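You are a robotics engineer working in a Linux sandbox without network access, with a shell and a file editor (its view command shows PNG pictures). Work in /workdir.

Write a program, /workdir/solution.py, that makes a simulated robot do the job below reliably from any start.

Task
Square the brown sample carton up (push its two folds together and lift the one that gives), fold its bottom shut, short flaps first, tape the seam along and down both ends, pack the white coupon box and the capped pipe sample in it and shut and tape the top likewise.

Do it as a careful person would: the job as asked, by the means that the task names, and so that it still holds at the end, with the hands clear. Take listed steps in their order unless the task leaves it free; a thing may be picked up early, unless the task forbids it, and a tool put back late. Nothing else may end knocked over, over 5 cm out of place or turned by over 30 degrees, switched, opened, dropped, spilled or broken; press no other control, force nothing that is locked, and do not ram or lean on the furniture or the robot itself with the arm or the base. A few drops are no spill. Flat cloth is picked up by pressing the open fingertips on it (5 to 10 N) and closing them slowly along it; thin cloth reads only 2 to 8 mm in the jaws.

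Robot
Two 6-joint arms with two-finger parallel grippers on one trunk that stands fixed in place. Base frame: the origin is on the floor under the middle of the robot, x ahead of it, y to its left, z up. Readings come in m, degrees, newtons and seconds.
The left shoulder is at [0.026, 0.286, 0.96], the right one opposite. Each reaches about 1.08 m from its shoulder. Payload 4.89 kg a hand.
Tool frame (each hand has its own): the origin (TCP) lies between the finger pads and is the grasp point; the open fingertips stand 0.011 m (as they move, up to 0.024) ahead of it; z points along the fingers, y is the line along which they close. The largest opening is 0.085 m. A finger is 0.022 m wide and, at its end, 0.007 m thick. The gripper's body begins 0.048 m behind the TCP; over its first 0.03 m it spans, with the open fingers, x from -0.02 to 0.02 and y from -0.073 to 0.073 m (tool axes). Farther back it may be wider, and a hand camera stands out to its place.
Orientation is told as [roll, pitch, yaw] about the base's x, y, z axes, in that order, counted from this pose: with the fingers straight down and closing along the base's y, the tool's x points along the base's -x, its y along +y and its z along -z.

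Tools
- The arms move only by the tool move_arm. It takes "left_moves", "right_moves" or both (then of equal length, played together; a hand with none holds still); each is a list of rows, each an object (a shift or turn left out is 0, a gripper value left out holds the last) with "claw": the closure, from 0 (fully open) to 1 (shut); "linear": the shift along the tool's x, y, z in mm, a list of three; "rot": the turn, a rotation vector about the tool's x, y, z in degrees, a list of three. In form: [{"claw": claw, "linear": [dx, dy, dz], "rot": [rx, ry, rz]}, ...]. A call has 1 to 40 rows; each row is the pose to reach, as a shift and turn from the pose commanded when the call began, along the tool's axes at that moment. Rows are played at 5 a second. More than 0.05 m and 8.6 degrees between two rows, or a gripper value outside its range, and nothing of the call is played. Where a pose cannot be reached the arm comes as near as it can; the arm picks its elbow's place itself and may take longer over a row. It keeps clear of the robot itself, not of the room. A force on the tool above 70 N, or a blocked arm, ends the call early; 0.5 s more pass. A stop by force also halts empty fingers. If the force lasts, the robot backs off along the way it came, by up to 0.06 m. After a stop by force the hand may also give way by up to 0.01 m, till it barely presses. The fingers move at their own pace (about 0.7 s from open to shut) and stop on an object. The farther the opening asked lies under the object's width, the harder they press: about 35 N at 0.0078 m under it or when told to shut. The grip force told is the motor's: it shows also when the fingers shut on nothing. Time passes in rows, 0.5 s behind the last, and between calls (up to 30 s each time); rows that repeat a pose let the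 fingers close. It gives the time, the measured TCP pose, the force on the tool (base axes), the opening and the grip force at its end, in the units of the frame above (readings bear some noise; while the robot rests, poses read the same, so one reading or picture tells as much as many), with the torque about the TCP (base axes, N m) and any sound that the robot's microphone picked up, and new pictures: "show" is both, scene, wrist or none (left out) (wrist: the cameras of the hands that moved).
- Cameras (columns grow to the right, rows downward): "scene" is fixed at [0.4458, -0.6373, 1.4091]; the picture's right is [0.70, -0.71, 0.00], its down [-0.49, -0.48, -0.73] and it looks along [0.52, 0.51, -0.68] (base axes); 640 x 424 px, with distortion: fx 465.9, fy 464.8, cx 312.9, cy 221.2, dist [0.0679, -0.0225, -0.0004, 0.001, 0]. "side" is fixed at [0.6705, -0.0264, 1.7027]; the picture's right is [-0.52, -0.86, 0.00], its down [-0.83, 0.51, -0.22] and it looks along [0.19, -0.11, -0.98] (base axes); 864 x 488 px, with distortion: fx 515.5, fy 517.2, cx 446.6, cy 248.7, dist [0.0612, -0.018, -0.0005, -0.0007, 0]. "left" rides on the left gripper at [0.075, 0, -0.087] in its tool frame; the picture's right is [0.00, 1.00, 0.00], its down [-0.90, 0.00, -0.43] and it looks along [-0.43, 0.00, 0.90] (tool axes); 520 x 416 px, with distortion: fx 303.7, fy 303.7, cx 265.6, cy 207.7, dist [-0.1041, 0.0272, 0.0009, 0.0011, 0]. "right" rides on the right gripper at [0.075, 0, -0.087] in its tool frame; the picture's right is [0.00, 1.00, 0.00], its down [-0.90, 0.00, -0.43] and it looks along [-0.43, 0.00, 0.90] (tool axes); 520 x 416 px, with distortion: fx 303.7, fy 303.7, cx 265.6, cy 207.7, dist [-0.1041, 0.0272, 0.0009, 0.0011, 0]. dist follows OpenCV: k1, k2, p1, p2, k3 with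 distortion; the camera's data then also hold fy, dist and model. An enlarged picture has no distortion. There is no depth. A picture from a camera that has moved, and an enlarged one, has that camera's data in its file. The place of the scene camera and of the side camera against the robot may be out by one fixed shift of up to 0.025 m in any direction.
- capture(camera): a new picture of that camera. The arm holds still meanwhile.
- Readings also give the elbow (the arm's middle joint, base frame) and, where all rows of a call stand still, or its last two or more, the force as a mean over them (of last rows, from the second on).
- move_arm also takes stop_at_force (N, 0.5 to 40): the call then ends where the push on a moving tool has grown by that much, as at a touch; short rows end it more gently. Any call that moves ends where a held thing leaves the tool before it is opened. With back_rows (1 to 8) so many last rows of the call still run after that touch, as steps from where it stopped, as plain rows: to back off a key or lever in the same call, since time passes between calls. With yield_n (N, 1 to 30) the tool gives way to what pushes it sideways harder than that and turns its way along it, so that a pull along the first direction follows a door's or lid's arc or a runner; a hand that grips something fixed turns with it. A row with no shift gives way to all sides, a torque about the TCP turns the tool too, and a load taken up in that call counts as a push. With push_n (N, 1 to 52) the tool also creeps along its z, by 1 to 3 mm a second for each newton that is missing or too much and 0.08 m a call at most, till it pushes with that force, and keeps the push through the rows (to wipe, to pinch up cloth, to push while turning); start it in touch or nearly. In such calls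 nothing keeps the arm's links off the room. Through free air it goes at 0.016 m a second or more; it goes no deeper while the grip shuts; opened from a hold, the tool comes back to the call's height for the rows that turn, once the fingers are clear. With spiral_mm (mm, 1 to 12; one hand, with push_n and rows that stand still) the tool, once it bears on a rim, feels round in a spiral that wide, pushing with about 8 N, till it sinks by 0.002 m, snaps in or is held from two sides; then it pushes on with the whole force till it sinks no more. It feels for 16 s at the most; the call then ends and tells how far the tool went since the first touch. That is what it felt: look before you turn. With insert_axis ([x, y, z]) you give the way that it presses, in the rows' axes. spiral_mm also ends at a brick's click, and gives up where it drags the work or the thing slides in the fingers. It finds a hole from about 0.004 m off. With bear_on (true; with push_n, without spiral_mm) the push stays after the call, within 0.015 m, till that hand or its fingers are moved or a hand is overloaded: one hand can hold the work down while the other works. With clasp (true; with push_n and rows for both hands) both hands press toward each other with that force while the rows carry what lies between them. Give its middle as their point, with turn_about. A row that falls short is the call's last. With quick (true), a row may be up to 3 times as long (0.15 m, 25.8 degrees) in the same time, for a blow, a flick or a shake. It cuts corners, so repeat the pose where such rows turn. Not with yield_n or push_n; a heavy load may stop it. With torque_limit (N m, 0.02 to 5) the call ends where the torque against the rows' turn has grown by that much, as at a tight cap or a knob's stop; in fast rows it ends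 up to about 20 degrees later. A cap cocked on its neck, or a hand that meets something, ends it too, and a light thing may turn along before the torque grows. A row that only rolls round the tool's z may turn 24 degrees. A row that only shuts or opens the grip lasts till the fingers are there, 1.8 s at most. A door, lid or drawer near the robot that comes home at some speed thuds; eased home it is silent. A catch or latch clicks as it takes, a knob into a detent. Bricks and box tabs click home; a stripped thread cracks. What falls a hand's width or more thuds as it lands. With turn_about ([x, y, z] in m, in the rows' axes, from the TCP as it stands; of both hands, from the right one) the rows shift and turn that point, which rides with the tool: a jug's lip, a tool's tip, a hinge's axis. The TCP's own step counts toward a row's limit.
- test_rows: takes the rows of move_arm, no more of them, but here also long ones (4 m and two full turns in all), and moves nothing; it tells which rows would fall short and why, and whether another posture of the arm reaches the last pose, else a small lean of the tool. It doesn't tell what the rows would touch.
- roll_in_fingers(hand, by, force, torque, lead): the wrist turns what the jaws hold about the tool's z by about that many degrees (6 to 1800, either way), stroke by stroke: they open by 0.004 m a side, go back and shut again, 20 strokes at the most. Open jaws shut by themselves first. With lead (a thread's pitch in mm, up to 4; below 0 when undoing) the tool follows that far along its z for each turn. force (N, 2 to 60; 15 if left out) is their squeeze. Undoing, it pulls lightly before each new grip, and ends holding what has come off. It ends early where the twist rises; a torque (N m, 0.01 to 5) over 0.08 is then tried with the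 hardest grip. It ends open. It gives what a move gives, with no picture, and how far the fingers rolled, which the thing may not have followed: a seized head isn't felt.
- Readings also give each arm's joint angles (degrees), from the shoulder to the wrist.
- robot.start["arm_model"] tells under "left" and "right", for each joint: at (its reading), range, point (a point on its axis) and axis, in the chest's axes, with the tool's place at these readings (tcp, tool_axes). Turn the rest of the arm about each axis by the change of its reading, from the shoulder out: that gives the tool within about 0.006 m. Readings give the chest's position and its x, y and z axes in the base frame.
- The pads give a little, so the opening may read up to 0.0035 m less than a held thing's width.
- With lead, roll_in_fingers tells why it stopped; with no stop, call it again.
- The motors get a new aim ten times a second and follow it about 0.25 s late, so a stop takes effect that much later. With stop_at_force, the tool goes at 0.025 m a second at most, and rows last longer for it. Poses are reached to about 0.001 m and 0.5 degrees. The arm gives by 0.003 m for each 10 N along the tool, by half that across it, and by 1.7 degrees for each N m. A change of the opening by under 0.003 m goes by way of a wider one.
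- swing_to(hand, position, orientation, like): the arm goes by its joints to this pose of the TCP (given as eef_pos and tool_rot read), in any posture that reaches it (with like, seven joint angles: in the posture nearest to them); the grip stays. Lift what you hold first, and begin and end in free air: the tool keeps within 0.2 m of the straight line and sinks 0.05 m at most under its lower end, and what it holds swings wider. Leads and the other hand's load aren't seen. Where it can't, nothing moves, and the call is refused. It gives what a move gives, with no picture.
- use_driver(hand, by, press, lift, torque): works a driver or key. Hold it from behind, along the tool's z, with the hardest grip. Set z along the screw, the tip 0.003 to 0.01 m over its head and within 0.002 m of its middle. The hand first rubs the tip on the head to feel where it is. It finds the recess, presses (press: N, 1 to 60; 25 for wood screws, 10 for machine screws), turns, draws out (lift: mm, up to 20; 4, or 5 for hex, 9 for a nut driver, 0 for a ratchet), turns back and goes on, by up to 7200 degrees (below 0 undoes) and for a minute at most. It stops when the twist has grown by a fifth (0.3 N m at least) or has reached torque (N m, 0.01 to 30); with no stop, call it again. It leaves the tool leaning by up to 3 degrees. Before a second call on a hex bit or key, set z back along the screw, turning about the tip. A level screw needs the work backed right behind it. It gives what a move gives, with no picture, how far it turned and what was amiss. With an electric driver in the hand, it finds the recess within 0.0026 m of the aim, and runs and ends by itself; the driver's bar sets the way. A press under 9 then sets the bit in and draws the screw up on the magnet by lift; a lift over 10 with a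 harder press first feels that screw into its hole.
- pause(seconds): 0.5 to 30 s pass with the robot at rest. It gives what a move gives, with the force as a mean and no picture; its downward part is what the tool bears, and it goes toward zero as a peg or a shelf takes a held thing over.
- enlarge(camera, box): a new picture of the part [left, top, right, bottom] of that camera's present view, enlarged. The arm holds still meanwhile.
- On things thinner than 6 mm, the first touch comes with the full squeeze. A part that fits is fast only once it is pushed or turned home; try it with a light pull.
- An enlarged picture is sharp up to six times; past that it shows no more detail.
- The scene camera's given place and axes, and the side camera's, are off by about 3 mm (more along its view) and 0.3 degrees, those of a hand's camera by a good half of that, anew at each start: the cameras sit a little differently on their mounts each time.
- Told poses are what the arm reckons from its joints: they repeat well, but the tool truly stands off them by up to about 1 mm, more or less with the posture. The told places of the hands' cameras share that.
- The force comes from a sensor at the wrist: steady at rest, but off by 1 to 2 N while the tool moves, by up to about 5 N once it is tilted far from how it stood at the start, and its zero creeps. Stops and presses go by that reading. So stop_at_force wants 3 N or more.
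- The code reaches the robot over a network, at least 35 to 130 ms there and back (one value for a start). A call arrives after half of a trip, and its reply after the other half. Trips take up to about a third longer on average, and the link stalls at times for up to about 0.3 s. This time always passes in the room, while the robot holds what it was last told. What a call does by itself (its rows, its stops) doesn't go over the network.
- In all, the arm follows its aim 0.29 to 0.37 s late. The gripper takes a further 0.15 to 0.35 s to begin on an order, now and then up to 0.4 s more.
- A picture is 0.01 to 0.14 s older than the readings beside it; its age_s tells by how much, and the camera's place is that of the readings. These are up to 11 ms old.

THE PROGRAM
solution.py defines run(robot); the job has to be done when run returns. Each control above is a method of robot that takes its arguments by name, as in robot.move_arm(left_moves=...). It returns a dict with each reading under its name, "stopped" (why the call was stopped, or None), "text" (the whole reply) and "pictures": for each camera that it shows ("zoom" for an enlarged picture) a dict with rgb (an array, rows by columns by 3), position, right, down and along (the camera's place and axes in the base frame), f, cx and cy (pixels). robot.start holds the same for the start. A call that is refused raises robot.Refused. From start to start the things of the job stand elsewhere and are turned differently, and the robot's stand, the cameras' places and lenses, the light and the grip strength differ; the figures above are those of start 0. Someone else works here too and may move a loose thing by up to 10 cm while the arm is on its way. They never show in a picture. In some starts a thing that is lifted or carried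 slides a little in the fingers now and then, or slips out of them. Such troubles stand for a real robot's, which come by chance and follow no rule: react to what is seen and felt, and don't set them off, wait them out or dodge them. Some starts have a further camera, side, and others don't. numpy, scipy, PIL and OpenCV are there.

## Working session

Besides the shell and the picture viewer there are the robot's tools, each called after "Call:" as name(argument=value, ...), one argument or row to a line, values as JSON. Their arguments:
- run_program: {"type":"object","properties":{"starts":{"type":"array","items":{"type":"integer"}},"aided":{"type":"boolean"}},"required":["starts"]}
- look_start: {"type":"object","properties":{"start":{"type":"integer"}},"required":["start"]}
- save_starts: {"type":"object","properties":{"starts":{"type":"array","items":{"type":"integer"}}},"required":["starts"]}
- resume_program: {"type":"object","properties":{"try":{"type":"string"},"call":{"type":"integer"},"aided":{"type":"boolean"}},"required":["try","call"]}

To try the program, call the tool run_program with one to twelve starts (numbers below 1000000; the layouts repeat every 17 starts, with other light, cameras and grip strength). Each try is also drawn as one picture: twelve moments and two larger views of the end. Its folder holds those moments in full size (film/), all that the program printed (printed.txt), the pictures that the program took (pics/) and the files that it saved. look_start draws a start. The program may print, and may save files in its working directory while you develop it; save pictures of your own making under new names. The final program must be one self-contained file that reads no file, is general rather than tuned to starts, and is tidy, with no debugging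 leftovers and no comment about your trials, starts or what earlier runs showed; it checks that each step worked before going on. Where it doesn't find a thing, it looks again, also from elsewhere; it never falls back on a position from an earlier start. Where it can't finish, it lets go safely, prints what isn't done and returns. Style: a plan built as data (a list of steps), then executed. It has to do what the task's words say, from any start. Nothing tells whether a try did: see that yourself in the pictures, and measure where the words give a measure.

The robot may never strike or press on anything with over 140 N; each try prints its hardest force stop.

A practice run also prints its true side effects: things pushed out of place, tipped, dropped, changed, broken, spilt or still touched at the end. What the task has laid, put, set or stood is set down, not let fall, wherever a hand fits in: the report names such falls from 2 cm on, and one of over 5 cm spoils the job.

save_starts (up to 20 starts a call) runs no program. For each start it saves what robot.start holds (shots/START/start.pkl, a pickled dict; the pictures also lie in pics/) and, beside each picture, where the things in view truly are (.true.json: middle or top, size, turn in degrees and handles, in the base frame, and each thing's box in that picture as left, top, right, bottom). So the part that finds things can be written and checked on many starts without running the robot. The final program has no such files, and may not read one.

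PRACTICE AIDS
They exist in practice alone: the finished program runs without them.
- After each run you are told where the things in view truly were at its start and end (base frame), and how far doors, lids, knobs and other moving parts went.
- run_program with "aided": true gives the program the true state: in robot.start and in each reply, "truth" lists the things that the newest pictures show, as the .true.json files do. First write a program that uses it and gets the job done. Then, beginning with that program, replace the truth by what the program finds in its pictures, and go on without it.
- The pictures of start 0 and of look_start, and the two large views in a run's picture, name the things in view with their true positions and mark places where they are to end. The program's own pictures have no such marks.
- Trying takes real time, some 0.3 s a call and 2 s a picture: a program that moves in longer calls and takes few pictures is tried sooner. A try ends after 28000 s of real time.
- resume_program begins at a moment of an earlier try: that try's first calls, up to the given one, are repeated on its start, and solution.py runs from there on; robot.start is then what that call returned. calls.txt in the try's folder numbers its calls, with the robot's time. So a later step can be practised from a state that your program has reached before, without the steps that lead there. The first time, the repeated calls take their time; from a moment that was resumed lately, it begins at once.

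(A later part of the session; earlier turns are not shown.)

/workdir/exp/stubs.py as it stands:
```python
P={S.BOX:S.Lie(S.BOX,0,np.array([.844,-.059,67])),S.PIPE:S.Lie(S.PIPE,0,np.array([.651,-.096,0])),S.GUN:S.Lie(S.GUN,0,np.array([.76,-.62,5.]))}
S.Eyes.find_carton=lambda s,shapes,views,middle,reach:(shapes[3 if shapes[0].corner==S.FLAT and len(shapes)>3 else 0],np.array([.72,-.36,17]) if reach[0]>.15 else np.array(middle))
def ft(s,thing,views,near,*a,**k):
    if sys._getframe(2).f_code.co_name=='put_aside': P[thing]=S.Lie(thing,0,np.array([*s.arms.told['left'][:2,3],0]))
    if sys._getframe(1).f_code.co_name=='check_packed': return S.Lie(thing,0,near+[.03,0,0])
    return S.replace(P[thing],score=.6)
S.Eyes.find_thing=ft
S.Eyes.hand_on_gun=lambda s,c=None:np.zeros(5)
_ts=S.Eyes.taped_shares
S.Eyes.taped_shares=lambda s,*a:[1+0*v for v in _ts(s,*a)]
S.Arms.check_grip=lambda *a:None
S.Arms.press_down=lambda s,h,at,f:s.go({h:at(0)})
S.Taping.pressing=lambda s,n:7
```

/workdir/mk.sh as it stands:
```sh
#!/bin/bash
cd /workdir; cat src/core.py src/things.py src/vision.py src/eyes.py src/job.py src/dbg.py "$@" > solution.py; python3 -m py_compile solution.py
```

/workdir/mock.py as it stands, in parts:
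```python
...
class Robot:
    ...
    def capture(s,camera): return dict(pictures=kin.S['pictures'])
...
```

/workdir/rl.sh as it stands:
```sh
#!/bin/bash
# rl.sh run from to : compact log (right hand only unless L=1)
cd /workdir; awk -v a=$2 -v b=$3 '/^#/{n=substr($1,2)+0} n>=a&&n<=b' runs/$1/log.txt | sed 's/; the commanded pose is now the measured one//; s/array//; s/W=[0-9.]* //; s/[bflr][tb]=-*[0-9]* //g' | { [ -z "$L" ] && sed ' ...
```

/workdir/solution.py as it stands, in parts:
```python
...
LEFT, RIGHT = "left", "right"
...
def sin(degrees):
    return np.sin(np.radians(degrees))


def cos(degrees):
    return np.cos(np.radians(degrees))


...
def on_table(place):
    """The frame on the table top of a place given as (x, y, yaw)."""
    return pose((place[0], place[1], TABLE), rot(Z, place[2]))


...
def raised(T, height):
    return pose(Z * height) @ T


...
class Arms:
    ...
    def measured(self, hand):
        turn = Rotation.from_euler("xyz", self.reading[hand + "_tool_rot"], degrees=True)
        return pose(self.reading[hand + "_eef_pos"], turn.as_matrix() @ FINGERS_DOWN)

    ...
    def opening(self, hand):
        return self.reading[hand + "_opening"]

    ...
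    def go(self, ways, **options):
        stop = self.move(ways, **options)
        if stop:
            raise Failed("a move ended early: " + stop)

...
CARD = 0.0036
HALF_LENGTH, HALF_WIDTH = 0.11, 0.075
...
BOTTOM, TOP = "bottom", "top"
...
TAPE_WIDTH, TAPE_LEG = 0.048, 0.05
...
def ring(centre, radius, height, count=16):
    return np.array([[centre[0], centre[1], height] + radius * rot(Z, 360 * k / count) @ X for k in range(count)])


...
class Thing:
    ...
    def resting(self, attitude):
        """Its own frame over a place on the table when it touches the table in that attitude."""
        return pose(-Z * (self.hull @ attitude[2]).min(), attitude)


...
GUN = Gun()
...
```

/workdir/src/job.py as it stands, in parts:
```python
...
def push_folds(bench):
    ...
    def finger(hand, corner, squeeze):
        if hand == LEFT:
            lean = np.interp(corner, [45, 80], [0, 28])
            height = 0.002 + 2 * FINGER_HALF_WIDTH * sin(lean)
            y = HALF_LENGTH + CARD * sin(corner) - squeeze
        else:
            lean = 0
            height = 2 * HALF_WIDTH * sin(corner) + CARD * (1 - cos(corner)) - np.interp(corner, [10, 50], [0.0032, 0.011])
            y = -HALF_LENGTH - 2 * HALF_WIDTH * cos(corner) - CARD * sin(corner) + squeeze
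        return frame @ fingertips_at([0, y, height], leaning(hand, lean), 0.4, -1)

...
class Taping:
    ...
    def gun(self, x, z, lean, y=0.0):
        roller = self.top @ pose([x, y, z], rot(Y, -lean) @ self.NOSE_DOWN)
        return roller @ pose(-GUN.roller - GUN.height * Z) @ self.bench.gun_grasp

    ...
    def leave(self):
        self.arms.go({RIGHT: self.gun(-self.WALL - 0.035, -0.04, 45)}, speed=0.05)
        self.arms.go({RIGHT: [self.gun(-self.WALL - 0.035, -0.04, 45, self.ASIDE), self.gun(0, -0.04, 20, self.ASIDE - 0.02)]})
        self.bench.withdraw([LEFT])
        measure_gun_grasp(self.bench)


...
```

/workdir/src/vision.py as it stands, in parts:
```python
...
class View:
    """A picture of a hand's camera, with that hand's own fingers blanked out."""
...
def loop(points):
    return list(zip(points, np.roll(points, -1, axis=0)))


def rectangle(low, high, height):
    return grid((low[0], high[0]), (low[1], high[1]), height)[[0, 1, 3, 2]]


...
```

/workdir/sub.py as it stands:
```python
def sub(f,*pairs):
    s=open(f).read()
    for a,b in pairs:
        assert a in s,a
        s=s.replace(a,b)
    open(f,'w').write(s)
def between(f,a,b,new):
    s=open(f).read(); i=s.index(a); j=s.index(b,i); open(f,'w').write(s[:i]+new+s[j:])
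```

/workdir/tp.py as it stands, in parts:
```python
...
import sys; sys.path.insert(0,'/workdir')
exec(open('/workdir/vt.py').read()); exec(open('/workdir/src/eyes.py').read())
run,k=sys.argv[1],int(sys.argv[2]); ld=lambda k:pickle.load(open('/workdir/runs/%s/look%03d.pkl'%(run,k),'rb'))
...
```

```bash
cd /workdir; ./rl.sh 043_start26 129 210 | sed 's/ C\[.*//' | cut -c1-110 | awk 'NR<=14 || NR>=42'
```

```text
#130 R[867,-60,1068] F[0.4,0.8,-4.1] o22.0
#131 R[851,-60,1068] F[3.3,0.9,-4.1] o22.0
#132 R[851,-59,1081] F[2.4,0.4,-4.4] o22.0
#133 R[850,-60,1080] F[3.0,0.6,-4.0] o22.0
#134 R[849,-60,1092] F[3.5,0.9,-5.2] o22.0
#135 R[849,-59,1106] F[4.1,1.1,-4.6] o22.0
#136 R[849,-59,1068] F[3.4,0.9,-3.4] o22.0
#137 R[847,-59,1068] F[4.7,1.2,-3.7] o22.0 | heard: rip
#138 R[844,-59,1067] F[6.6,1.3,-4.0] o22.4
#139 R[844,-59,1081] F[4.8,0.8,-4.5] o22.4 | heard: rip
#140 R[844,-59,1094] F[5.7,0.4,-4.5] o22.4
#141 R[844,-59,1106] F[5.6,0.7,-5.3] o22.4 | heard: rip
#142 R[841,-59,1126] F[1.5,0.6,-2.4] o22.0 | heard: rip
  look7 grasp [-2. -1. -3.] e [ 0. -2.]
#171 R[467,-39,1065] F[0.0,1.2,-3.4] o22.0
#172 R[454,-38,1055] F[0.0,0.9,-3.3] o22.0
#173 R[457,-38,1050] F[-0.1,0.5,-3.5] o22.0
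#174 R[459,-38,1051] F[-0.2,1.1,-3.2] o22.0
#175 R[461,-38,1050] F[-3.0,1.1,-3.3] o22.0
#176 R[461,-39,1039] F[-2.7,1.1,-2.6] o22.0
#177 R[462,-39,1027] F[-2.9,1.7,-2.8] o22.0
#178 R[462,-39,1016] F[-2.7,0.7,-3.2] o22.0
#179 R[462,-39,1050] F[-2.7,0.6,-3.5] o22.0
#180 R[464,-38,1050] F[-4.5,1.3,-3.6] o22.4 | heard: rip
#181 R[465,-39,1039] F[-4.8,0.9,-2.8] o22.4 | heard: rip
#182 R[465,-39,1028] F[-4.3,1.5,-2.6] o22.4
#183 R[466,-39,1028] F[-6.1,1.1,-2.5] o22.8
#184 R[467,-39,1015] F[-5.0,1.1,-2.9] o22.8 | heard: rip
#185 R[488,-40,1033] F[-4.0,1.7,-4.3] o23.2
#186 R[494,-40,1038] F[-3.5,1.0,-5.0] o23.2 | heard: snap
#187 R[448,-38,1039] F[0.4,0.8,-3.2] o22.4
#188 R[678,-206,1072] F[0.6,1.3,-3.8] o22.0
#189 R[678,-205,1072] F[0.2,0.9,-4.4] o22.0
#190 R[678,-205,1072] F[1.0,1.0,-3.9] o22.0
  look8 grasp [-3. -1. -3.] e [ 1. -1.]
#192  R[765,-519,988] F[1.0,0.8,-4.0] o22.0
#193  R[764,-647,772] F[-1.1,-0.4,-0.2] o22.0
#194  R[764,-647,772] F[-0.7,0.3,0.4] o56.8
#195  R[764,-647,1041] F[-0.7,0.1,0.2] o56.8
#196 R[764,-647,1041] F[-0.5,0.2,0.2] o56.8
#197 R[634,-250,1161] F[0.4,0.3,-0.4] o85.2
  look9 carton [ 0.722  -0.052  -2.7713] [0.33, 0.17] 90.0 (90.0, 90.0) (0.0, 0.0) err (([-3.3, -2.3, -0.5]), 
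#202  R[571,-75,1006] F[-0.8,-0.1,-0.2] o85.2
#204  R[635,-251,1161] F[-0.1,1.1,-0.7] o85.2
  look11 tape [1. 1. 0.]
#205  R[849,-109,985] F[-0.9,-0.8,0.3] o85.2
#207  R[634,-250,1161] F[0.6,0.7,0.2] o85.2
  look12 tape [1. 1. 1.]
!! DONE
```

```bash
cd /workdir; cat src/{core,things,vision,eyes,job}.py > solution.py; cp solution.py old/final_044.py; cp -r src old/src_044; python3 -m pyflakes solution.py 2>&1 | head; python3 -m pycodestyle --max-line-length=125 solution.py 2>&1 | head; awk 'length>120{print NR": "length}' solution.py; python3 mock.py 2>&1 | tail -5; python3 - <<'E'
import ast,re
s=open('/workdir/solution.py').read(); t=ast.parse(s)
names=[n.name for n in ast.walk(t) if isinstance(n,(ast.FunctionDef,ast.ClassDef))]+[n.id for n in ast.walk(t) if isinstance(n,ast.Name) and isinstance(n.ctx,ast.Store)]+[n.attr for n in ast.walk(t) if isinstance(n,ast.Attribute) and isinstance(n.ctx,ast.Store)]
print([n for n in set(names) if len(re.findall(r'\b'+n+r'\b',s))<2])
E
```

```text
python3.13: No module named pyflakes
python3.13: No module named pycodestyle
511: 123
556: 126
606: 122
635: 121
943: 123
1183: 121
1238: 121
1269: 121
1272: 124
1342: 127
  reach right ['succeeds', 'stand_up', 'go'] [ 0.58  -0.258  0.792] 0.016
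The carton is packed, shut and taped.
mock calls 288
['run']
```

```bash
cd /workdir; awk 'length>120' solution.py
```

```text
    return np.array([[-x, y, z - TAPE_LEG], [-x, y, z], [x, y, z], [x, y, z - TAPE_LEG]]) * [1, 1, 1 if end == TOP else -1]
             ([rectangle((0.055, -0.02), (0.18, 0.041), 0.003)], loop(GUN.plate) + loop(ring(GUN.roll, 0.037, faces[1], 24)))]
        return [View(self.robot.capture(camera=hand)["pictures"][hand], self.arms.measured(hand), self.arms.opening(hand))
        guess, pull = (np.zeros(5), [0.3, 0.3, 0.3, 1, 1]) if as_gripped is None else (as_gripped, [0.2, 1, 2.2, 2.5, 1])
            height = 2 * HALF_WIDTH * sin(corner) + CARD * (1 - cos(corner)) - np.interp(corner, [10, 50], [0.0032, 0.011])
        frames.append(raised(on_table((x, y, 0)) @ GUN.resting(attitude), np.interp(t, [0.7, 0.8, 1], [0, 0.006, 0.04])))
    Places are those of the gun's roller, from the middle of the shut flaps; lean tips the gun's handle toward the robot.
        """Rolls to a point (x, z, lean) of a face and presses there with that force; returns the depth that it takes."""
            self.arms.go({RIGHT: self.gun(x - depth * normal[0], z - depth * normal[2], lean)}, speed=0.03, spin=15, hold=2)
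        self.arms.go({RIGHT: [self.gun(-self.WALL - 0.035, -0.04, 45, self.ASIDE), self.gun(0, -0.04, 20, self.ASIDE - 0.02)]})
```

```bash
cd /workdir; cat > /tmp/e.py <<'E'
import sys; sys.path.insert(0,'/workdir')
from sub import *
sub('src/vision.py',
('''    return np.array([[-x, y, z - TAPE_LEG], [-x, y, z], [x, y, z], [x, y, z - TAPE_LEG]]) * [1, 1, 1 if end == TOP else -1]
''','''    corners = np.array([[-x, y, z - TAPE_LEG], [-x, y, z], [x, y, z], [x, y, z - TAPE_LEG]])
    return corners * [1, 1, 1 if end == TOP else -1]
'''),
('''             ([rectangle((0.055, -0.02), (0.18, 0.041), 0.003)], loop(GUN.plate) + loop(ring(GUN.roll, 0.037, faces[1], 24)))]
''','''             ([rectangle((0.055, -0.02), (0.18, 0.041), 0.003)],
              loop(GUN.plate) + loop(ring(GUN.roll, 0.037, faces[1], 24)))]
'''))
sub('src/eyes.py',
('''        return [View(self.robot.capture(camera=hand)["pictures"][hand], self.arms.measured(hand), self.arms.opening(hand))
                for hand in hands]
''','''        return [View(self.robot.capture(camera=h)["pictures"][h], self.arms.measured(h), self.arms.opening(h))
                for h in hands]
'''),
('''        guess, pull = (np.zeros(5), [0.3, 0.3, 0.3, 1, 1]) if as_gripped is None else (as_gripped, [0.2, 1, 2.2, 2.5, 1])
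''','''        if as_gripped is None:
            guess, pull = np.zeros(5), [0.3, 0.3, 0.3, 1, 1]
        else:
            guess, pull = as_gripped, [0.2, 1, 2.2, 2.5, 1]
'''))
sub('src/job.py',
('''            lean = 0
            height = 2 * HALF_WIDTH * sin(corner) + CARD * (1 - cos(corner)) - np.interp(corner, [10, 50], [0.0032, 0.011])
''','''            lean, under_fold = 0, np.interp(corner, [10, 50], [0.0032, 0.011])
            height = 2 * HALF_WIDTH * sin(corner) + CARD * (1 - cos(corner)) - under_fold
'''),
('''        frames.append(raised(on_table((x, y, 0)) @ GUN.resting(attitude), np.interp(t, [0.7, 0.8, 1], [0, 0.006, 0.04])))
''','''        clearance = np.interp(t, [0.7, 0.8, 1], [0, 0.006, 0.04])
        frames.append(raised(on_table((x, y, 0)) @ GUN.resting(attitude), clearance))
'''),
('''    Places are those of the gun's roller, from the middle of the shut flaps; lean tips the gun's handle toward the robot.
''','''    Places are those of the gun's roller, from the middle of the shut flaps; lean tips the handle toward the robot.
'''),
('''returns the depth that it takes."""''','''returns the depth for it."""'''),
('''            self.arms.go({RIGHT: self.gun(x - depth * normal[0], z - depth * normal[2], lean)}, speed=0.03, spin=15, hold=2)
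''','''            self.arms.go({RIGHT: self.gun(x - depth * normal[0], z - depth * normal[2], lean)},
                         speed=0.03, spin=15, hold=2)
'''),
('''        self.arms.go({RIGHT: self.gun(-self.WALL - 0.035, -0.04, 45)}, speed=0.05)
        self.arms.go({RIGHT: [self.gun(-self.WALL - 0.035, -0.04, 45, self.ASIDE), self.gun(0, -0.04, 20, self.ASIDE - 0.02)]})
''','''        x, z = -self.WALL - 0.035, -0.04
        self.arms.go({RIGHT: self.gun(x, z, 45)}, speed=0.05)
        self.arms.go({RIGHT: [self.gun(x, z, 45, self.ASIDE), self.gun(0, z, 20, self.ASIDE - 0.02)]})
'''))
E
python3 /tmp/e.py; cat src/{core,things,vision,eyes,job}.py > solution.py; cp solution.py old/final_044.py; cp src/*.py old/src_044/; awk 'length>120' solution.py; python3 mock.py 2>&1 | tail -3; grep -n -i "truth\|debug\|open(\|pickle" solution.py
```

```text
  reach right ['succeeds', 'stand_up', 'go'] [ 0.58  -0.258  0.792] 0.016
The carton is packed, shut and taped.
mock calls 288
```

Call:
run_program(
  starts=[100,101,102,103,104,105,106,107,108,109,110,111],
)

```text
start 100: the program ran to its end; ended at 930 s after 426 calls; force stops 0; side effects: none; picture: runs/044_start100/film.png
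truly, at the start (base frame, m): brown sample carton middle [0.767, -0.012, 0.742], turned -89.0 degrees; white coupon box middle [0.801, 0.162, 0.756], turned 93.0 degrees; brown sample carton inside top [0.723, -0.013, 0.818], turned -89.0 degrees; capped pipe sample middle [0.658, 0.127, 0.762], turned -108.0 degrees; brown sample carton back bottom flap middle [0.68, -0.163, 0.751], turned to 0.0 degrees (shut 90.0, open 0.0); brown sample carton back wall middle [0.769, -0.162, 0.751], turned to 178.0 degrees (shut 90.0, open 0.0); brown sample carton back top flap middle [0.858, -0.161, 0.751], turned to 0.0 degrees (shut 90.0, open 0.0); red tape gun middle [0.79, -0.444, 0.769], turned 6.0 degrees; brown sample carton front bottom flap middle [0.678, -0.013, 0.742], turned to 0.0 degrees (shut 90.0, open 0.0); brown sample carton left bottom flap middle [0.682, 0.022, 0.748], turned to 0.0 degrees (shut 90.0, open 0.0); brown sample carton left wall middle [0.767, 0.023, 0.748], turned to 2.0 degrees (shut 90.0, open 0.0); brown sample carton front top flap middle [0.856, -0.011, 0.742], turned to 0.0 degrees (shut 90.0, open 0.0); brown sample carton left top flap middle [0.852, 0.024, 0.748], turned to 0.0 degrees (shut 90.0, open 0.0)
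truly, at the end (base frame, m): brown sample carton middle [0.725, 0.027, 0.792], turned 1.0 degrees; white coupon box middle [0.727, -0.087, 0.763], turned 1.0 degrees; brown sample carton inside top [0.727, -0.05, 0.748], turned 1.0 degrees; capped pipe sample middle [0.726, -0.009, 0.765], turned 92.0 degrees; brown sample carton front top flap middle [0.726, -0.011, 0.843], turned to 90.3 degrees (shut 90.0, open 0.0); brown sample carton back top flap middle [0.73, -0.088, 0.843], turned to 90.0 degrees (shut 90.0, open 0.0); brown sample carton left top flap middle [0.654, -0.051, 0.839], turned to 90.0 degrees (shut 90.0, open 0.0); brown sample carton back wall middle [0.73, -0.127, 0.792], turned to 90.9 degrees (shut 90.0, open 0.0); brown sample carton right top flap middle [0.802, -0.049, 0.839], turned to 90.1 degrees (shut 90.0, open 0.0); brown sample carton left wall middle [0.616, -0.052, 0.792], turned to 89.1 degrees (shut 90.0, open 0.0)
truly, parts that move: brown sample carton back bottom flap turns from 90 (shut) to 0 (open) degrees: 0 at the start, 0 to 90.4 on the way, 90 at the end; brown sample carton back wall turns from 90 (shut) to 0 (open) degrees: 178 at the start, 45 to 178 on the way, 90.9 at the end; brown sample carton back top flap turns from 90 (shut) to 0 (open) degrees: 0 at the start, 0 to 90.3 on the way, 90 at the end; brown sample carton front bottom flap turns from 90 (shut) to 0 (open) degrees: 0 at the start, 0 to 90.3 on the way, 90 at the end; brown sample carton left bottom flap turns from 90 (shut) to 0 (open) degrees: 0 at the start, -2.3 to 163.6 on the way, 89.7 at the end; brown sample carton left wall turns from 90 (shut) to 0 (open) degrees: 2 at the start, 2 to 135 on the way, 89.1 at the end; brown sample carton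 front top flap turns from 90 (shut) to 0 (open) degrees: 0 at the start, -0.5 to 90.3 on the way, 90.3 at the end; brown sample carton left top flap turns from 90 (shut) to 0 (open) degrees: 0 at the start, 0 to 161.2 on the way, 90 at the end
The carton is packed, shut and taped.

start 101: the program ran to its end; ended at 873 s after 394 calls; force stops 0; side effects: none; picture: runs/044_start101/film.png
truly, at the start (base frame, m): brown sample carton middle [0.762, 0.065, 0.742], turned -68.0 degrees; white coupon box middle [0.812, 0.238, 0.756], turned 10.0 degrees; brown sample carton inside top [0.721, 0.049, 0.818], turned -68.0 degrees; capped pipe sample middle [0.707, 0.239, 0.762], turned -34.0 degrees; brown sample carton back bottom flap middle [0.735, -0.107, 0.751], turned to 0.0 degrees (shut 90.0, open 0.0); brown sample carton right bottom flap middle [0.752, -0.138, 0.744], turned to -0.0 degrees (shut 90.0, open 0.0); brown sample carton front bottom flap middle [0.68, 0.032, 0.742], turned to 0.0 degrees (shut 90.0, open 0.0); brown sample carton left bottom flap middle [0.67, 0.067, 0.748], turned to 0.0 degrees (shut 90.0, open 0.0); brown sample carton left wall middle [0.749, 0.098, 0.748], turned to 2.0 degrees (shut 90.0, open 0.0); brown sample carton back wall middle [0.818, -0.074, 0.751], turned to 178.0 degrees (shut 90.0, open 0.0); brown sample carton left top flap middle [0.828, 0.129, 0.748], turned to 0.0 degrees (shut 90.0, open 0.0); brown sample carton right wall middle [0.831, -0.107, 0.744], turned to 2.0 degrees (shut 90.0, open 0.0); brown sample carton front top flap middle [0.845, 0.098, 0.742], turned to 0.0 degrees (shut 90.0, open 0.0); red tape gun middle [0.826, -0.39, 0.769], turned -3.0 degrees
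truly, at the end (base frame, m): brown sample carton middle [0.728, 0.023, 0.792], turned 2.0 degrees; white coupon box middle [0.727, -0.094, 0.763], turned -177.0 degrees; brown sample carton inside top [0.73, -0.054, 0.748], turned 2.0 degrees; capped pipe sample middle [0.726, -0.019, 0.765], turned 157.0 degrees; brown sample carton back top flap middle [0.733, -0.093, 0.843], turned to 90.1 degrees (shut 90.0, open 0.0); brown sample carton left top flap middle [0.657, -0.056, 0.839], turned to 90.1 degrees (shut 90.0, open 0.0); brown sample carton front top flap middle [0.729, -0.016, 0.843], turned to 90.3 degrees (shut 90.0, open 0.0); brown sample carton back wall middle [0.734, -0.131, 0.792], turned to 90.6 degrees (shut 90.0, open 0.0); brown sample carton right top flap middle [0.805, -0.052, 0.839], turned to 90.0 degrees (shut 90.0, open 0.0); brown sample carton left wall middle [0.619, -0.058, 0.792], turned to 89.4 degrees (shut 90.0, open 0.0); brown sample carton left bottom flap middle [0.657, -0.056, 0.745], turned to 89.7 degrees (shut 90.0, open 0.0); brown sample carton back bottom flap middle [0.733, -0.093, 0.742], turned to 90.0 degrees (shut 90.0, open 0.0)
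truly, parts that move: brown sample carton back bottom flap turns from 90 (shut) to 0 (open) degrees: 0 at the start, 0 to 90.4 on the way, 90 at the end; brown sample carton right bottom flap turns from 90 (shut) to 0 (open) degrees: -0 at the start, -0.4 to 168.9 on the way, 89.7 at the end; brown sample carton front bottom flap turns from 90 (shut) to 0 (open) degrees: 0 at the start, -0.2 to 90.4 on the way, 90 at the end; brown sample carton left bottom flap turns from 90 (shut) to 0 (open) degrees: 0 at the start, -1.8 to 156.7 on the way, 89.7 at the end; brown sample carton left wall turns from 90 (shut) to 0 (open) degrees: 2 at the start, 2 to 135 on the way, 89.4 at the end; brown sample carton back wall turns from 90 (shut) to 0 (open) degrees: 178 at the start, 45 to 178 on the way, 90.6 at the end; brown sample carton left top flap turns from 90 (shut) to 0 (open) degrees: 0 at the start, 0 to 165.2 on the way, 90.1 at the end; brown sample carton right wall turns from 90 (shut) to 0 (open) degrees: 2 at the start, 2 to 135 on the way, 89.4 at the end
The carton is packed, shut and taped.

start 102: the program ran to its end; ended at 906 s after 415 calls; force stops 0; side effects: none; picture: runs/044_start102/film.png
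truly, at the start (base frame, m): brown sample carton middle [0.806, -0.149, 0.742], turned -80.0 degrees; white coupon box middle [0.887, 0.082, 0.756], turned -154.0 degrees; brown sample carton inside top [0.763, -0.156, 0.818], turned -80.0 degrees; capped pipe sample middle [0.86, 0.173, 0.762], turned 8.0 degrees; brown sample carton front bottom flap middle [0.719, -0.163, 0.742], turned to 0.0 degrees (shut 90.0, open 0.0); brown sample carton left bottom flap middle [0.717, -0.128, 0.748], turned to 0.0 degrees (shut 90.0, open 0.0); brown sample carton back bottom flap middle [0.744, -0.311, 0.751], turned to 0.0 degrees (shut 90.0, open 0.0); brown sample carton right bottom flap middle [0.754, -0.345, 0.744], turned to -0.0 degrees (shut 90.0, open 0.0); brown sample carton left wall middle [0.801, -0.114, 0.748], turned to 2.0 degrees (shut 90.0, open 0.0); brown sample carton back wall middle [0.832, -0.296, 0.751], turned to 178.0 degrees (shut 90.0, open 0.0); brown sample carton right wall middle [0.838, -0.331, 0.744], turned to 2.0 degrees (shut 90.0, open 0.0); brown sample carton left top flap middle [0.884, -0.1, 0.748], turned to 0.0 degrees (shut 90.0, open 0.0); brown sample carton front top flap middle [0.894, -0.134, 0.742], turned to 0.0 degrees (shut 90.0, open 0.0); brown sample carton back top flap middle [0.919, -0.281, 0.751], turned to 0.0 degrees (shut 90.0, open 0.0); brown sample carton right top flap middle [0.921, -0.317, 0.744], turned to -0.0 degrees (shut 90.0, open 0.0)
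truly, at the end (base frame, m): brown sample carton middle [0.724, 0.026, 0.792], turned 1.0 degrees; white coupon box middle [0.729, -0.091, 0.763], turned 2.0 degrees; brown sample carton inside top [0.726, -0.051, 0.748], turned 1.0 degrees; capped pipe sample middle [0.726, -0.015, 0.765], turned -147.0 degrees; brown sample carton front top flap middle [0.725, -0.012, 0.843], turned to 90.3 degrees (shut 90.0, open 0.0); brown sample carton back top flap middle [0.73, -0.09, 0.843], turned to 90.1 degrees (shut 90.0, open 0.0); brown sample carton left top flap middle [0.654, -0.052, 0.839], turned to 90.3 degrees (shut 90.0, open 0.0); brown sample carton back wall middle [0.731, -0.128, 0.792], turned to 91.2 degrees (shut 90.0, open 0.0); brown sample carton right top flap middle [0.801, -0.05, 0.839], turned to 90.3 degrees (shut 90.0, open 0.0); brown sample carton left wall middle [0.616, -0.054, 0.792], turned to 88.8 degrees (shut 90.0, open 0.0)
truly, parts that move: brown sample carton front bottom flap turns from 90 (shut) to 0 (open) degrees: 0 at the start, -0.3 to 90.4 on the way, 90 at the end; brown sample carton left bottom flap turns from 90 (shut) to 0 (open) degrees: 0 at the start, -3 to 168.2 on the way, 89.7 at the end; brown sample carton back bottom flap turns from 90 (shut) to 0 (open) degrees: 0 at the start, 0 to 90.4 on the way, 90 at the end; brown sample carton right bottom flap turns from 90 (shut) to 0 (open) degrees: -0 at the start, -0.8 to 159.3 on the way, 89.7 at the end; brown sample carton left wall turns from 90 (shut) to 0 (open) degrees: 2 at the start, 2 to 135 on the way, 88.8 at the end; brown sample carton back wall turns from 90 (shut) to 0 (open) degrees: 178 at the start, 45 to 178 on the way, 91.2 at the end; brown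 sample carton right wall turns from 90 (shut) to 0 (open) degrees: 2 at the start, 2 to 135 on the way, 88.8 at the end; brown sample carton left top flap turns from 90 (shut) to 0 (open) degrees: 0 at the start, 0 to 162.2 on the way, 90.3 at the end
The carton is packed, shut and taped.

start 103: the program ran to its end; ended at 881 s after 405 calls; force stops 0; side effects: none; picture: runs/044_start103/film.png
truly, at the start (base frame, m): brown sample carton middle [0.797, -0.136, 0.742], turned -76.0 degrees; white coupon box middle [0.664, 0.089, 0.756], turned -53.0 degrees; brown sample carton inside top [0.753, -0.147, 0.818], turned -76.0 degrees; capped pipe sample middle [0.792, 0.222, 0.762], turned -123.0 degrees; brown sample carton back bottom flap middle [0.748, -0.303, 0.751], turned to 0.0 degrees (shut 90.0, open 0.0); brown sample carton front bottom flap middle [0.711, -0.158, 0.742], turned to 0.0 degrees (shut 90.0, open 0.0); brown sample carton left bottom flap middle [0.706, -0.123, 0.748], turned to 0.0 degrees (shut 90.0, open 0.0); brown sample carton back wall middle [0.834, -0.281, 0.751], turned to 178.0 degrees (shut 90.0, open 0.0); brown sample carton left wall middle [0.788, -0.102, 0.748], turned to 2.0 degrees (shut 90.0, open 0.0); brown sample carton back top flap middle [0.92, -0.259, 0.751], turned to 0.0 degrees (shut 90.0, open 0.0); brown sample carton front top flap middle [0.883, -0.114, 0.742], turned to 0.0 degrees (shut 90.0, open 0.0); brown sample carton left top flap middle [0.87, -0.081, 0.748], turned to 0.0 degrees (shut 90.0, open 0.0); red tape gun middle [0.882, -0.488, 0.769], turned 2.0 degrees
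truly, at the end (base frame, m): brown sample carton middle [0.729, 0.026, 0.792], turned 0.0 degrees; white coupon box middle [0.729, -0.085, 0.763], turned -179.0 degrees; brown sample carton inside top [0.729, -0.05, 0.748], turned 0.0 degrees; capped pipe sample middle [0.731, -0.01, 0.765], turned 69.0 degrees; brown sample carton front top flap middle [0.729, -0.012, 0.843], turned to 90.3 degrees (shut 90.0, open 0.0); brown sample carton back top flap middle [0.732, -0.089, 0.843], turned to 90.1 degrees (shut 90.0, open 0.0); brown sample carton left top flap middle [0.657, -0.051, 0.839], turned to 90.2 degrees (shut 90.0, open 0.0); brown sample carton back wall middle [0.732, -0.127, 0.792], turned to 90.8 degrees (shut 90.0, open 0.0); brown sample carton right top flap middle [0.804, -0.05, 0.839], turned to 90.2 degrees (shut 90.0, open 0.0); brown sample carton left wall middle [0.619, -0.051, 0.792], turned to 89.2 degrees (shut 90.0, open 0.0)
truly, parts that move: brown sample carton back bottom flap turns from 90 (shut) to 0 (open) degrees: 0 at the start, 0 to 90.4 on the way, 90 at the end; brown sample carton front bottom flap turns from 90 (shut) to 0 (open) degrees: 0 at the start, -0.2 to 90.4 on the way, 90 at the end; brown sample carton left bottom flap turns from 90 (shut) to 0 (open) degrees: 0 at the start, -2.8 to 156.4 on the way, 89.7 at the end; brown sample carton back wall turns from 90 (shut) to 0 (open) degrees: 178 at the start, 45 to 178 on the way, 90.8 at the end; brown sample carton left wall turns from 90 (shut) to 0 (open) degrees: 2 at the start, 2 to 135 on the way, 89.2 at the end; brown sample carton back top flap turns from 90 (shut) to 0 (open) degrees: 0 at the start, -0.2 to 90.4 on the way, 90.1 at the end; brown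 sample carton front top flap turns from 90 (shut) to 0 (open) degrees: 0 at the start, 0 to 90.4 on the way, 90.3 at the end; brown sample carton left top flap turns from 90 (shut) to 0 (open) degrees: 0 at the start, 0 to 165.3 on the way, 90.2 at the end
The carton is packed, shut and taped.

start 104: the program ran to its end; ended at 866 s after 406 calls; force stops 0; side effects: none; picture: runs/044_start104/film.png
truly, at the start (base frame, m): brown sample carton middle [0.781, 0.004, 0.742], turned -99.0 degrees; white coupon box middle [0.809, 0.193, 0.756], turned -103.0 degrees; brown sample carton inside top [0.737, 0.011, 0.818], turned -99.0 degrees; capped pipe sample middle [0.73, 0.247, 0.762], turned 161.0 degrees; brown sample carton back bottom flap middle [0.669, -0.13, 0.751], turned to 0.0 degrees (shut 90.0, open 0.0); brown sample carton right bottom flap middle [0.667, -0.165, 0.744], turned to -0.0 degrees (shut 90.0, open 0.0); brown sample carton left bottom flap middle [0.703, 0.052, 0.748], turned to 0.0 degrees (shut 90.0, open 0.0); brown sample carton back wall middle [0.757, -0.144, 0.751], turned to 178.0 degrees (shut 90.0, open 0.0); brown sample carton right wall middle [0.751, -0.179, 0.744], turned to 2.0 degrees (shut 90.0, open 0.0); brown sample carton front bottom flap middle [0.693, 0.018, 0.742], turned to 0.0 degrees (shut 90.0, open 0.0); brown sample carton left wall middle [0.786, 0.039, 0.748], turned to 2.0 degrees (shut 90.0, open 0.0); brown sample carton right top flap middle [0.835, -0.192, 0.744], turned to -0.0 degrees (shut 90.0, open 0.0); brown sample carton back top flap middle [0.845, -0.158, 0.751], turned to 0.0 degrees (shut 90.0, open 0.0)
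truly, at the end (base frame, m): brown sample carton middle [0.722, 0.026, 0.792], turned 1.0 degrees; white coupon box middle [0.729, -0.09, 0.763], turned -179.0 degrees; brown sample carton inside top [0.724, -0.05, 0.748], turned 1.0 degrees; capped pipe sample middle [0.731, -0.012, 0.765], turned -10.0 degrees; brown sample carton front top flap middle [0.723, -0.012, 0.843], turned to 90.3 degrees (shut 90.0, open 0.0); brown sample carton back top flap middle [0.729, -0.089, 0.843], turned to 90.0 degrees (shut 90.0, open 0.0); brown sample carton left top flap middle [0.653, -0.051, 0.839], turned to 90.0 degrees (shut 90.0, open 0.0); brown sample carton back wall middle [0.73, -0.127, 0.792], turned to 91.7 degrees (shut 90.0, open 0.0); brown sample carton right top flap middle [0.8, -0.05, 0.839], turned to 90.2 degrees (shut 90.0, open 0.0); brown sample carton left wall middle [0.615, -0.053, 0.792], turned to 88.3 degrees (shut 90.0, open 0.0)
truly, parts that move: brown sample carton back bottom flap turns from 90 (shut) to 0 (open) degrees: 0 at the start, 0 to 90.3 on the way, 90 at the end; brown sample carton right bottom flap turns from 90 (shut) to 0 (open) degrees: -0 at the start, -0.9 to 164.4 on the way, 89.7 at the end; brown sample carton left bottom flap turns from 90 (shut) to 0 (open) degrees: 0 at the start, -3.6 to 163.8 on the way, 89.7 at the end; brown sample carton back wall turns from 90 (shut) to 0 (open) degrees: 178 at the start, 45 to 178 on the way, 91.7 at the end; brown sample carton right wall turns from 90 (shut) to 0 (open) degrees: 2 at the start, 2 to 135 on the way, 88.3 at the end; brown sample carton front bottom flap turns from 90 (shut) to 0 (open) degrees: 0 at the start, -1.4 to 90.3 on the way, 90 at the end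; brown sample carton left wall turns from 90 (shut) to 0 (open) degrees: 2 at the start, 2 to 135 on the way, 88.3 at the end; brown sample carton right top flap turns from 90 (shut) to 0 (open) degrees: -0 at the start, -0.7 to 165.1 on the way, 90.2 at the end
The carton is packed, shut and taped.

start 105: the program ran to its end; ended at 401 s after 189 calls; force stops 0; side effects: tape gun is still touched; picture: runs/044_start105/film.png
truly, at the start (base frame, m): brown sample carton middle [0.701, -0.291, 0.742], turned -73.0 degrees; white coupon box middle [0.844, -0.059, 0.756], turned 67.0 degrees; brown sample carton inside top [0.658, -0.304, 0.818], turned -73.0 degrees; capped pipe sample middle [0.651, -0.096, 0.762], turned -170.0 degrees; brown sample carton back bottom flap middle [0.66, -0.461, 0.751], turned to 0.0 degrees (shut 90.0, open 0.0); brown sample carton right bottom flap middle [0.674, -0.493, 0.744], turned to -0.0 degrees (shut 90.0, open 0.0); brown sample carton back wall middle [0.745, -0.434, 0.751], turned to 178.0 degrees (shut 90.0, open 0.0); brown sample carton right wall middle [0.755, -0.468, 0.744], turned to 2.0 degrees (shut 90.0, open 0.0); brown sample carton front bottom flap middle [0.616, -0.317, 0.742], turned to 0.0 degrees (shut 90.0, open 0.0); brown sample carton back top flap middle [0.83, -0.408, 0.751], turned to 0.0 degrees (shut 90.0, open 0.0); brown sample carton left bottom flap middle [0.609, -0.283, 0.748], turned to 0.0 degrees (shut 90.0, open 0.0); brown sample carton right top flap middle [0.836, -0.443, 0.744], turned to -0.0 degrees (shut 90.0, open 0.0); brown sample carton left wall middle [0.69, -0.258, 0.748], turned to 2.0 degrees (shut 90.0, open 0.0); red tape gun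 middle [0.817, -0.669, 0.769], turned 16.0 degrees; brown sample carton front top flap middle [0.785, -0.265, 0.742], turned to 0.0 degrees (shut 90.0, open 0.0); brown sample carton left top flap middle [0.771, -0.233, 0.748], turned to 0.0 degrees (shut 90.0, open 0.0)
truly, at the end (base frame, m): brown sample carton middle [0.728, 0.027, 0.866], turned 179.0 degrees; white coupon box middle [0.682, 0.194, 0.756], turned 0.0 degrees; brown sample carton inside top [0.726, -0.05, 0.911], turned 179.0 degrees; capped pipe sample middle [0.805, 0.195, 0.762], turned -162.0 degrees; red tape gun middle [0.778, -0.473, 1.199], turned 59.0 degrees; brown sample carton front bottom flap middle [0.727, -0.011, 0.917], turned to 90.3 degrees (shut 90.0, open 0.0); brown sample carton right bottom flap middle [0.65, -0.049, 0.913], turned to 90.0 degrees (shut 90.0, open 0.0); brown sample carton back bottom flap middle [0.721, -0.088, 0.917], turned to 90.3 degrees (shut 90.0, open 0.0); brown sample carton right wall middle [0.612, -0.047, 0.866], turned to 88.5 degrees (shut 90.0, open 0.0); brown sample carton left bottom flap middle [0.798, -0.051, 0.913], turned to 90.0 degrees (shut 90.0, open 0.0); brown sample carton left wall middle [0.836, -0.052, 0.866], turned to 88.5 degrees (shut 90.0, open 0.0); brown sample carton back wall middle [0.72, -0.126, 0.866], turned to 91.5 degrees (shut 90.0, open 0.0); brown sample carton front top flap middle [0.728, 0.026, 0.778], turned to 1.3 degrees (shut 90.0, open 0.0); brown sample carton right top flap middle [0.612, -0.047, 0.782], turned to 0.0 degrees (shut 90.0, open 0.0)
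truly, parts that move: brown sample carton back bottom flap turns from 90 (shut) to 0 (open) degrees: 0 at the start, 0 to 90.4 on the way, 90.3 at the end; brown sample carton right bottom flap turns from 90 (shut) to 0 (open) degrees: -0 at the start, -0 to 161 on the way, 90 at the end; brown sample carton back wall turns from 90 (shut) to 0 (open) degrees: 178 at the start, 45 to 178 on the way, 91.5 at the end; brown sample carton right wall turns from 90 (shut) to 0 (open) degrees: 2 at the start, 2 to 135 on the way, 88.5 at the end; brown sample carton front bottom flap turns from 90 (shut) to 0 (open) degrees: 0 at the start, 0 to 90.4 on the way, 90.3 at the end; brown sample carton back top flap turns from 90 (shut) to 0 (open) degrees: 0 at the start, -0.6 to 1.6 on the way, 0.6 at the end; brown sample carton left bottom flap turns from 90 (shut) to 0 (open) degrees: 0 at the start, -2 to 164.1 on the way, 90 at the end; brown sample carton right top flap turns from 90 (shut) to 0 (open) degrees: -0 at the start, -0 to -0 on the way, 0 at the end
Trouble at 'slide the flat carton between the hands': the flat carton is not on the work spot
Trouble at 'tape the bottom': no tape was heard coming off the roll
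Trouble at 'let go': a move ended early: the pose is out of reach
Trouble at 'let go': a move ended early: the pose is out of reach
Trouble at 'let go': a move ended early: the pose is out of reach
Trouble at 'let go': a move ended early: the pose is out of reach
Not done: tape the bottom; leave the tape gun in its place after the bottom; tip the carton on its end; tip the carton upright; turn the carton crosswise; pack the coupon box; pack the pipe sample; fold the top's short flaps; turn the top seam toward the robot; fold the top's long flaps; tape the top; leave the tape gun in its place after the top.

start 106: the program ran to its end; ended at 901 s after 408 calls; force stops 0; side effects: none; picture: runs/044_start106/film.png
truly, at the start (base frame, m): brown sample carton middle [0.857, -0.057, 0.742], turned -83.0 degrees; white coupon box middle [0.998, 0.248, 0.756], turned -28.0 degrees; brown sample carton inside top [0.813, -0.062, 0.818], turned -83.0 degrees; capped pipe sample middle [0.815, 0.23, 0.762], turned -21.0 degrees; brown sample carton back bottom flap middle [0.787, -0.216, 0.751], turned to 0.0 degrees (shut 90.0, open 0.0); brown sample carton front bottom flap middle [0.769, -0.067, 0.742], turned to 0.0 degrees (shut 90.0, open 0.0); brown sample carton left bottom flap middle [0.768, -0.032, 0.748], turned to 0.0 degrees (shut 90.0, open 0.0); brown sample carton back wall middle [0.875, -0.205, 0.751], turned to 178.0 degrees (shut 90.0, open 0.0); red tape gun middle [0.844, -0.395, 0.769], turned -12.0 degrees
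truly, at the end (base frame, m): brown sample carton middle [0.723, 0.028, 0.792], turned 1.0 degrees; white coupon box middle [0.728, -0.091, 0.763], turned -180.0 degrees; brown sample carton inside top [0.725, -0.049, 0.748], turned 1.0 degrees; capped pipe sample middle [0.726, -0.013, 0.765], turned 170.0 degrees; brown sample carton back top flap middle [0.727, -0.088, 0.843], turned to 90.1 degrees (shut 90.0, open 0.0); brown sample carton front top flap middle [0.724, -0.01, 0.843], turned to 90.3 degrees (shut 90.0, open 0.0); brown sample carton left top flap middle [0.652, -0.05, 0.839], turned to 90.0 degrees (shut 90.0, open 0.0); brown sample carton back wall middle [0.728, -0.126, 0.792], turned to 90.8 degrees (shut 90.0, open 0.0); brown sample carton right top flap middle [0.799, -0.048, 0.839], turned to 90.1 degrees (shut 90.0, open 0.0); brown sample carton left wall middle [0.614, -0.051, 0.792], turned to 89.2 degrees (shut 90.0, open 0.0)
truly, parts that move: brown sample carton back bottom flap turns from 90 (shut) to 0 (open) degrees: 0 at the start, 0 to 90.4 on the way, 90 at the end; brown sample carton front bottom flap turns from 90 (shut) to 0 (open) degrees: 0 at the start, -1.1 to 90.4 on the way, 90 at the end; brown sample carton left bottom flap turns from 90 (shut) to 0 (open) degrees: 0 at the start, -2.6 to 159.3 on the way, 89.7 at the end; brown sample carton back wall turns from 90 (shut) to 0 (open) degrees: 178 at the start, 45 to 178 on the way, 90.8 at the end; brown sample carton right bottom flap turns from 90 (shut) to 0 (open) degrees: -0 at the start, -0.5 to 167.2 on the way, 89.8 at the end; brown sample carton left wall turns from 90 (shut) to 0 (open) degrees: 2 at the start, 2 to 135 on the way, 89.2 at the end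; brown sample carton left top flap turns from 90 (shut) to 0 (open) degrees: 0 at the start, 0 to 161.8 on the way, 90 at the end; brown sample carton front top flap turns from 90 (shut) to 0 (open) degrees: 0 at the start, -0.3 to 90.4 on the way, 90.3 at the end
The carton is packed, shut and taped.

start 107: the program ran to its end; ended at 920 s after 408 calls; force stops 0; side effects: none; picture: runs/044_start107/film.png
truly, at the start (base frame, m): brown sample carton middle [0.765, -0.081, 0.742], turned -55.0 degrees; white coupon box middle [0.888, 0.122, 0.756], turned -102.0 degrees; brown sample carton inside top [0.729, -0.106, 0.818], turned -55.0 degrees; capped pipe sample middle [0.744, 0.186, 0.762], turned -25.0 degrees; brown sample carton front bottom flap middle [0.692, -0.131, 0.742], turned to 0.0 degrees (shut 90.0, open 0.0); brown sample carton back bottom flap middle [0.777, -0.255, 0.751], turned to 0.0 degrees (shut 90.0, open 0.0); brown sample carton left bottom flap middle [0.676, -0.1, 0.748], turned to 0.0 degrees (shut 90.0, open 0.0); brown sample carton back wall middle [0.851, -0.204, 0.751], turned to 178.0 degrees (shut 90.0, open 0.0); brown sample carton left wall middle [0.745, -0.052, 0.748], turned to 2.0 degrees (shut 90.0, open 0.0); brown sample carton front top flap middle [0.839, -0.03, 0.742], turned to 0.0 degrees (shut 90.0, open 0.0); brown sample carton left top flap middle [0.815, -0.004, 0.748], turned to 0.0 degrees (shut 90.0, open 0.0); brown sample carton back top flap middle [0.924, -0.154, 0.751], turned to 0.0 degrees (shut 90.0, open 0.0); red tape gun middle [0.876, -0.468, 0.769], turned 26.0 degrees
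truly, at the end (base frame, m): brown sample carton middle [0.72, 0.027, 0.792], turned 1.0 degrees; white coupon box middle [0.725, -0.085, 0.763], turned -179.0 degrees; brown sample carton inside top [0.721, -0.05, 0.748], turned 1.0 degrees; capped pipe sample middle [0.726, -0.008, 0.765], turned 172.0 degrees; brown sample carton front top flap middle [0.721, -0.011, 0.843], turned to 90.3 degrees (shut 90.0, open 0.0); brown sample carton back top flap middle [0.726, -0.088, 0.843], turned to 90.1 degrees (shut 90.0, open 0.0); brown sample carton left top flap middle [0.65, -0.05, 0.839], turned to 90.0 degrees (shut 90.0, open 0.0); brown sample carton back wall middle [0.727, -0.127, 0.792], turned to 91.8 degrees (shut 90.0, open 0.0); brown sample carton right top flap middle [0.797, -0.05, 0.839], turned to 90.2 degrees (shut 90.0, open 0.0); brown sample carton left wall middle [0.612, -0.051, 0.792], turned to 88.2 degrees (shut 90.0, open 0.0)
truly, parts that move: brown sample carton front bottom flap turns from 90 (shut) to 0 (open) degrees: 0 at the start, -0.5 to 90.3 on the way, 90 at the end; brown sample carton back bottom flap turns from 90 (shut) to 0 (open) degrees: 0 at the start, 0 to 90.3 on the way, 90 at the end; brown sample carton left bottom flap turns from 90 (shut) to 0 (open) degrees: 0 at the start, -2.9 to 164.5 on the way, 89.7 at the end; brown sample carton back wall turns from 90 (shut) to 0 (open) degrees: 178 at the start, 45 to 178 on the way, 91.8 at the end; brown sample carton left wall turns from 90 (shut) to 0 (open) degrees: 2 at the start, 2 to 135 on the way, 88.2 at the end; brown sample carton front top flap turns from 90 (shut) to 0 (open) degrees: 0 at the start, 0 to 90.3 on the way, 90.3 at the end; brown sample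 carton left top flap turns from 90 (shut) to 0 (open) degrees: 0 at the start, 0 to 161.7 on the way, 90 at the end; brown sample carton back top flap turns from 90 (shut) to 0 (open) degrees: 0 at the start, -0.1 to 90.3 on the way, 90.1 at the end
The carton is packed, shut and taped.

start 108: the program ran to its end; ended at 889 s after 404 calls; force stops 0; side effects: none; picture: runs/044_start108/film.png
truly, at the start (base frame, m): white coupon box middle [0.94, 0.062, 0.756], turned -16.0 degrees; brown sample carton inside top [0.767, -0.114, 0.818], turned -117.0 degrees; capped pipe sample middle [0.783, 0.182, 0.762], turned -20.0 degrees; brown sample carton back wall middle [0.739, -0.268, 0.751], turned to 178.0 degrees (shut 90.0, open 0.0); brown sample carton back bottom flap middle [0.659, -0.228, 0.751], turned to 0.0 degrees (shut 90.0, open 0.0); brown sample carton back top flap middle [0.818, -0.308, 0.751], turned to 0.0 degrees (shut 90.0, open 0.0); brown sample carton front bottom flap middle [0.727, -0.094, 0.742], turned to 0.0 degrees (shut 90.0, open 0.0); brown sample carton front top flap middle [0.886, -0.174, 0.742], turned to 0.0 degrees (shut 90.0, open 0.0); red tape gun middle [0.818, -0.575, 0.769], turned 17.0 degrees; brown sample carton left wall middle [0.822, -0.103, 0.748], turned to 2.0 degrees (shut 90.0, open 0.0); brown sample carton left bottom flap middle [0.746, -0.064, 0.748], turned to 0.0 degrees (shut 90.0, open 0.0); brown sample carton left top flap middle [0.898, -0.141, 0.748], turned to 0.0 degrees (shut 90.0, open 0.0)
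truly, at the end (base frame, m): brown sample carton middle [0.72, 0.026, 0.792], turned 0.0 degrees; white coupon box middle [0.724, -0.09, 0.763], turned -178.0 degrees; brown sample carton inside top [0.721, -0.051, 0.748], turned 0.0 degrees; capped pipe sample middle [0.726, -0.013, 0.765], turned 169.0 degrees; brown sample carton front top flap middle [0.721, -0.012, 0.843], turned to 90.3 degrees (shut 90.0, open 0.0); brown sample carton back top flap middle [0.725, -0.089, 0.843], turned to 90.1 degrees (shut 90.0, open 0.0); brown sample carton left top flap middle [0.649, -0.05, 0.839], turned to 90.0 degrees (shut 90.0, open 0.0); brown sample carton back wall middle [0.726, -0.127, 0.792], turned to 91.6 degrees (shut 90.0, open 0.0); brown sample carton right top flap middle [0.797, -0.051, 0.839], turned to 90.2 degrees (shut 90.0, open 0.0); brown sample carton left wall middle [0.611, -0.052, 0.792], turned to 88.4 degrees (shut 90.0, open 0.0)
truly, parts that move: brown sample carton back wall turns from 90 (shut) to 0 (open) degrees: 178 at the start, 45 to 178 on the way, 91.6 at the end; brown sample carton back bottom flap turns from 90 (shut) to 0 (open) degrees: 0 at the start, 0 to 90.3 on the way, 90 at the end; brown sample carton back top flap turns from 90 (shut) to 0 (open) degrees: 0 at the start, 0 to 90.3 on the way, 90.1 at the end; brown sample carton front bottom flap turns from 90 (shut) to 0 (open) degrees: 0 at the start, -0.1 to 90.4 on the way, 90 at the end; brown sample carton front top flap turns from 90 (shut) to 0 (open) degrees: 0 at the start, -0.1 to 90.3 on the way, 90.3 at the end; brown sample carton left wall turns from 90 (shut) to 0 (open) degrees: 2 at the start, 2 to 135 on the way, 88.4 at the end; brown sample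 carton left bottom flap turns from 90 (shut) to 0 (open) degrees: 0 at the start, -1.9 to 161.9 on the way, 89.7 at the end; brown sample carton left top flap turns from 90 (shut) to 0 (open) degrees: 0 at the start, 0 to 161.9 on the way, 90 at the end
The carton is packed, shut and taped.

start 109: the program ran to its end; ended at 882 s after 411 calls; force stops 0; side effects: none; picture: runs/044_start109/film.png
truly, at the start (base frame, m): brown sample carton middle [0.804, -0.144, 0.742], turned -80.0 degrees; white coupon box middle [0.867, 0.025, 0.756], turned -179.0 degrees; brown sample carton inside top [0.76, -0.152, 0.818], turned -80.0 degrees; capped pipe sample middle [0.691, 0.097, 0.762], turned -112.0 degrees; brown sample carton back bottom flap middle [0.741, -0.307, 0.751], turned to 0.0 degrees (shut 90.0, open 0.0); brown sample carton back wall middle [0.829, -0.292, 0.751], turned to 178.0 degrees (shut 90.0, open 0.0); brown sample carton front bottom flap middle [0.716, -0.159, 0.742], turned to 0.0 degrees (shut 90.0, open 0.0); brown sample carton left bottom flap middle [0.714, -0.124, 0.748], turned to 0.0 degrees (shut 90.0, open 0.0); brown sample carton back top flap middle [0.916, -0.277, 0.751], turned to 0.0 degrees (shut 90.0, open 0.0); red tape gun middle [0.813, -0.516, 0.769], turned 12.0 degrees; brown sample carton left wall middle [0.798, -0.11, 0.748], turned to 2.0 degrees (shut 90.0, open 0.0); brown sample carton front top flap middle [0.891, -0.129, 0.742], turned to 0.0 degrees (shut 90.0, open 0.0); brown sample carton left top flap middle [0.881, -0.095, 0.748], turned to 0.0 degrees (shut 90.0, open 0.0)
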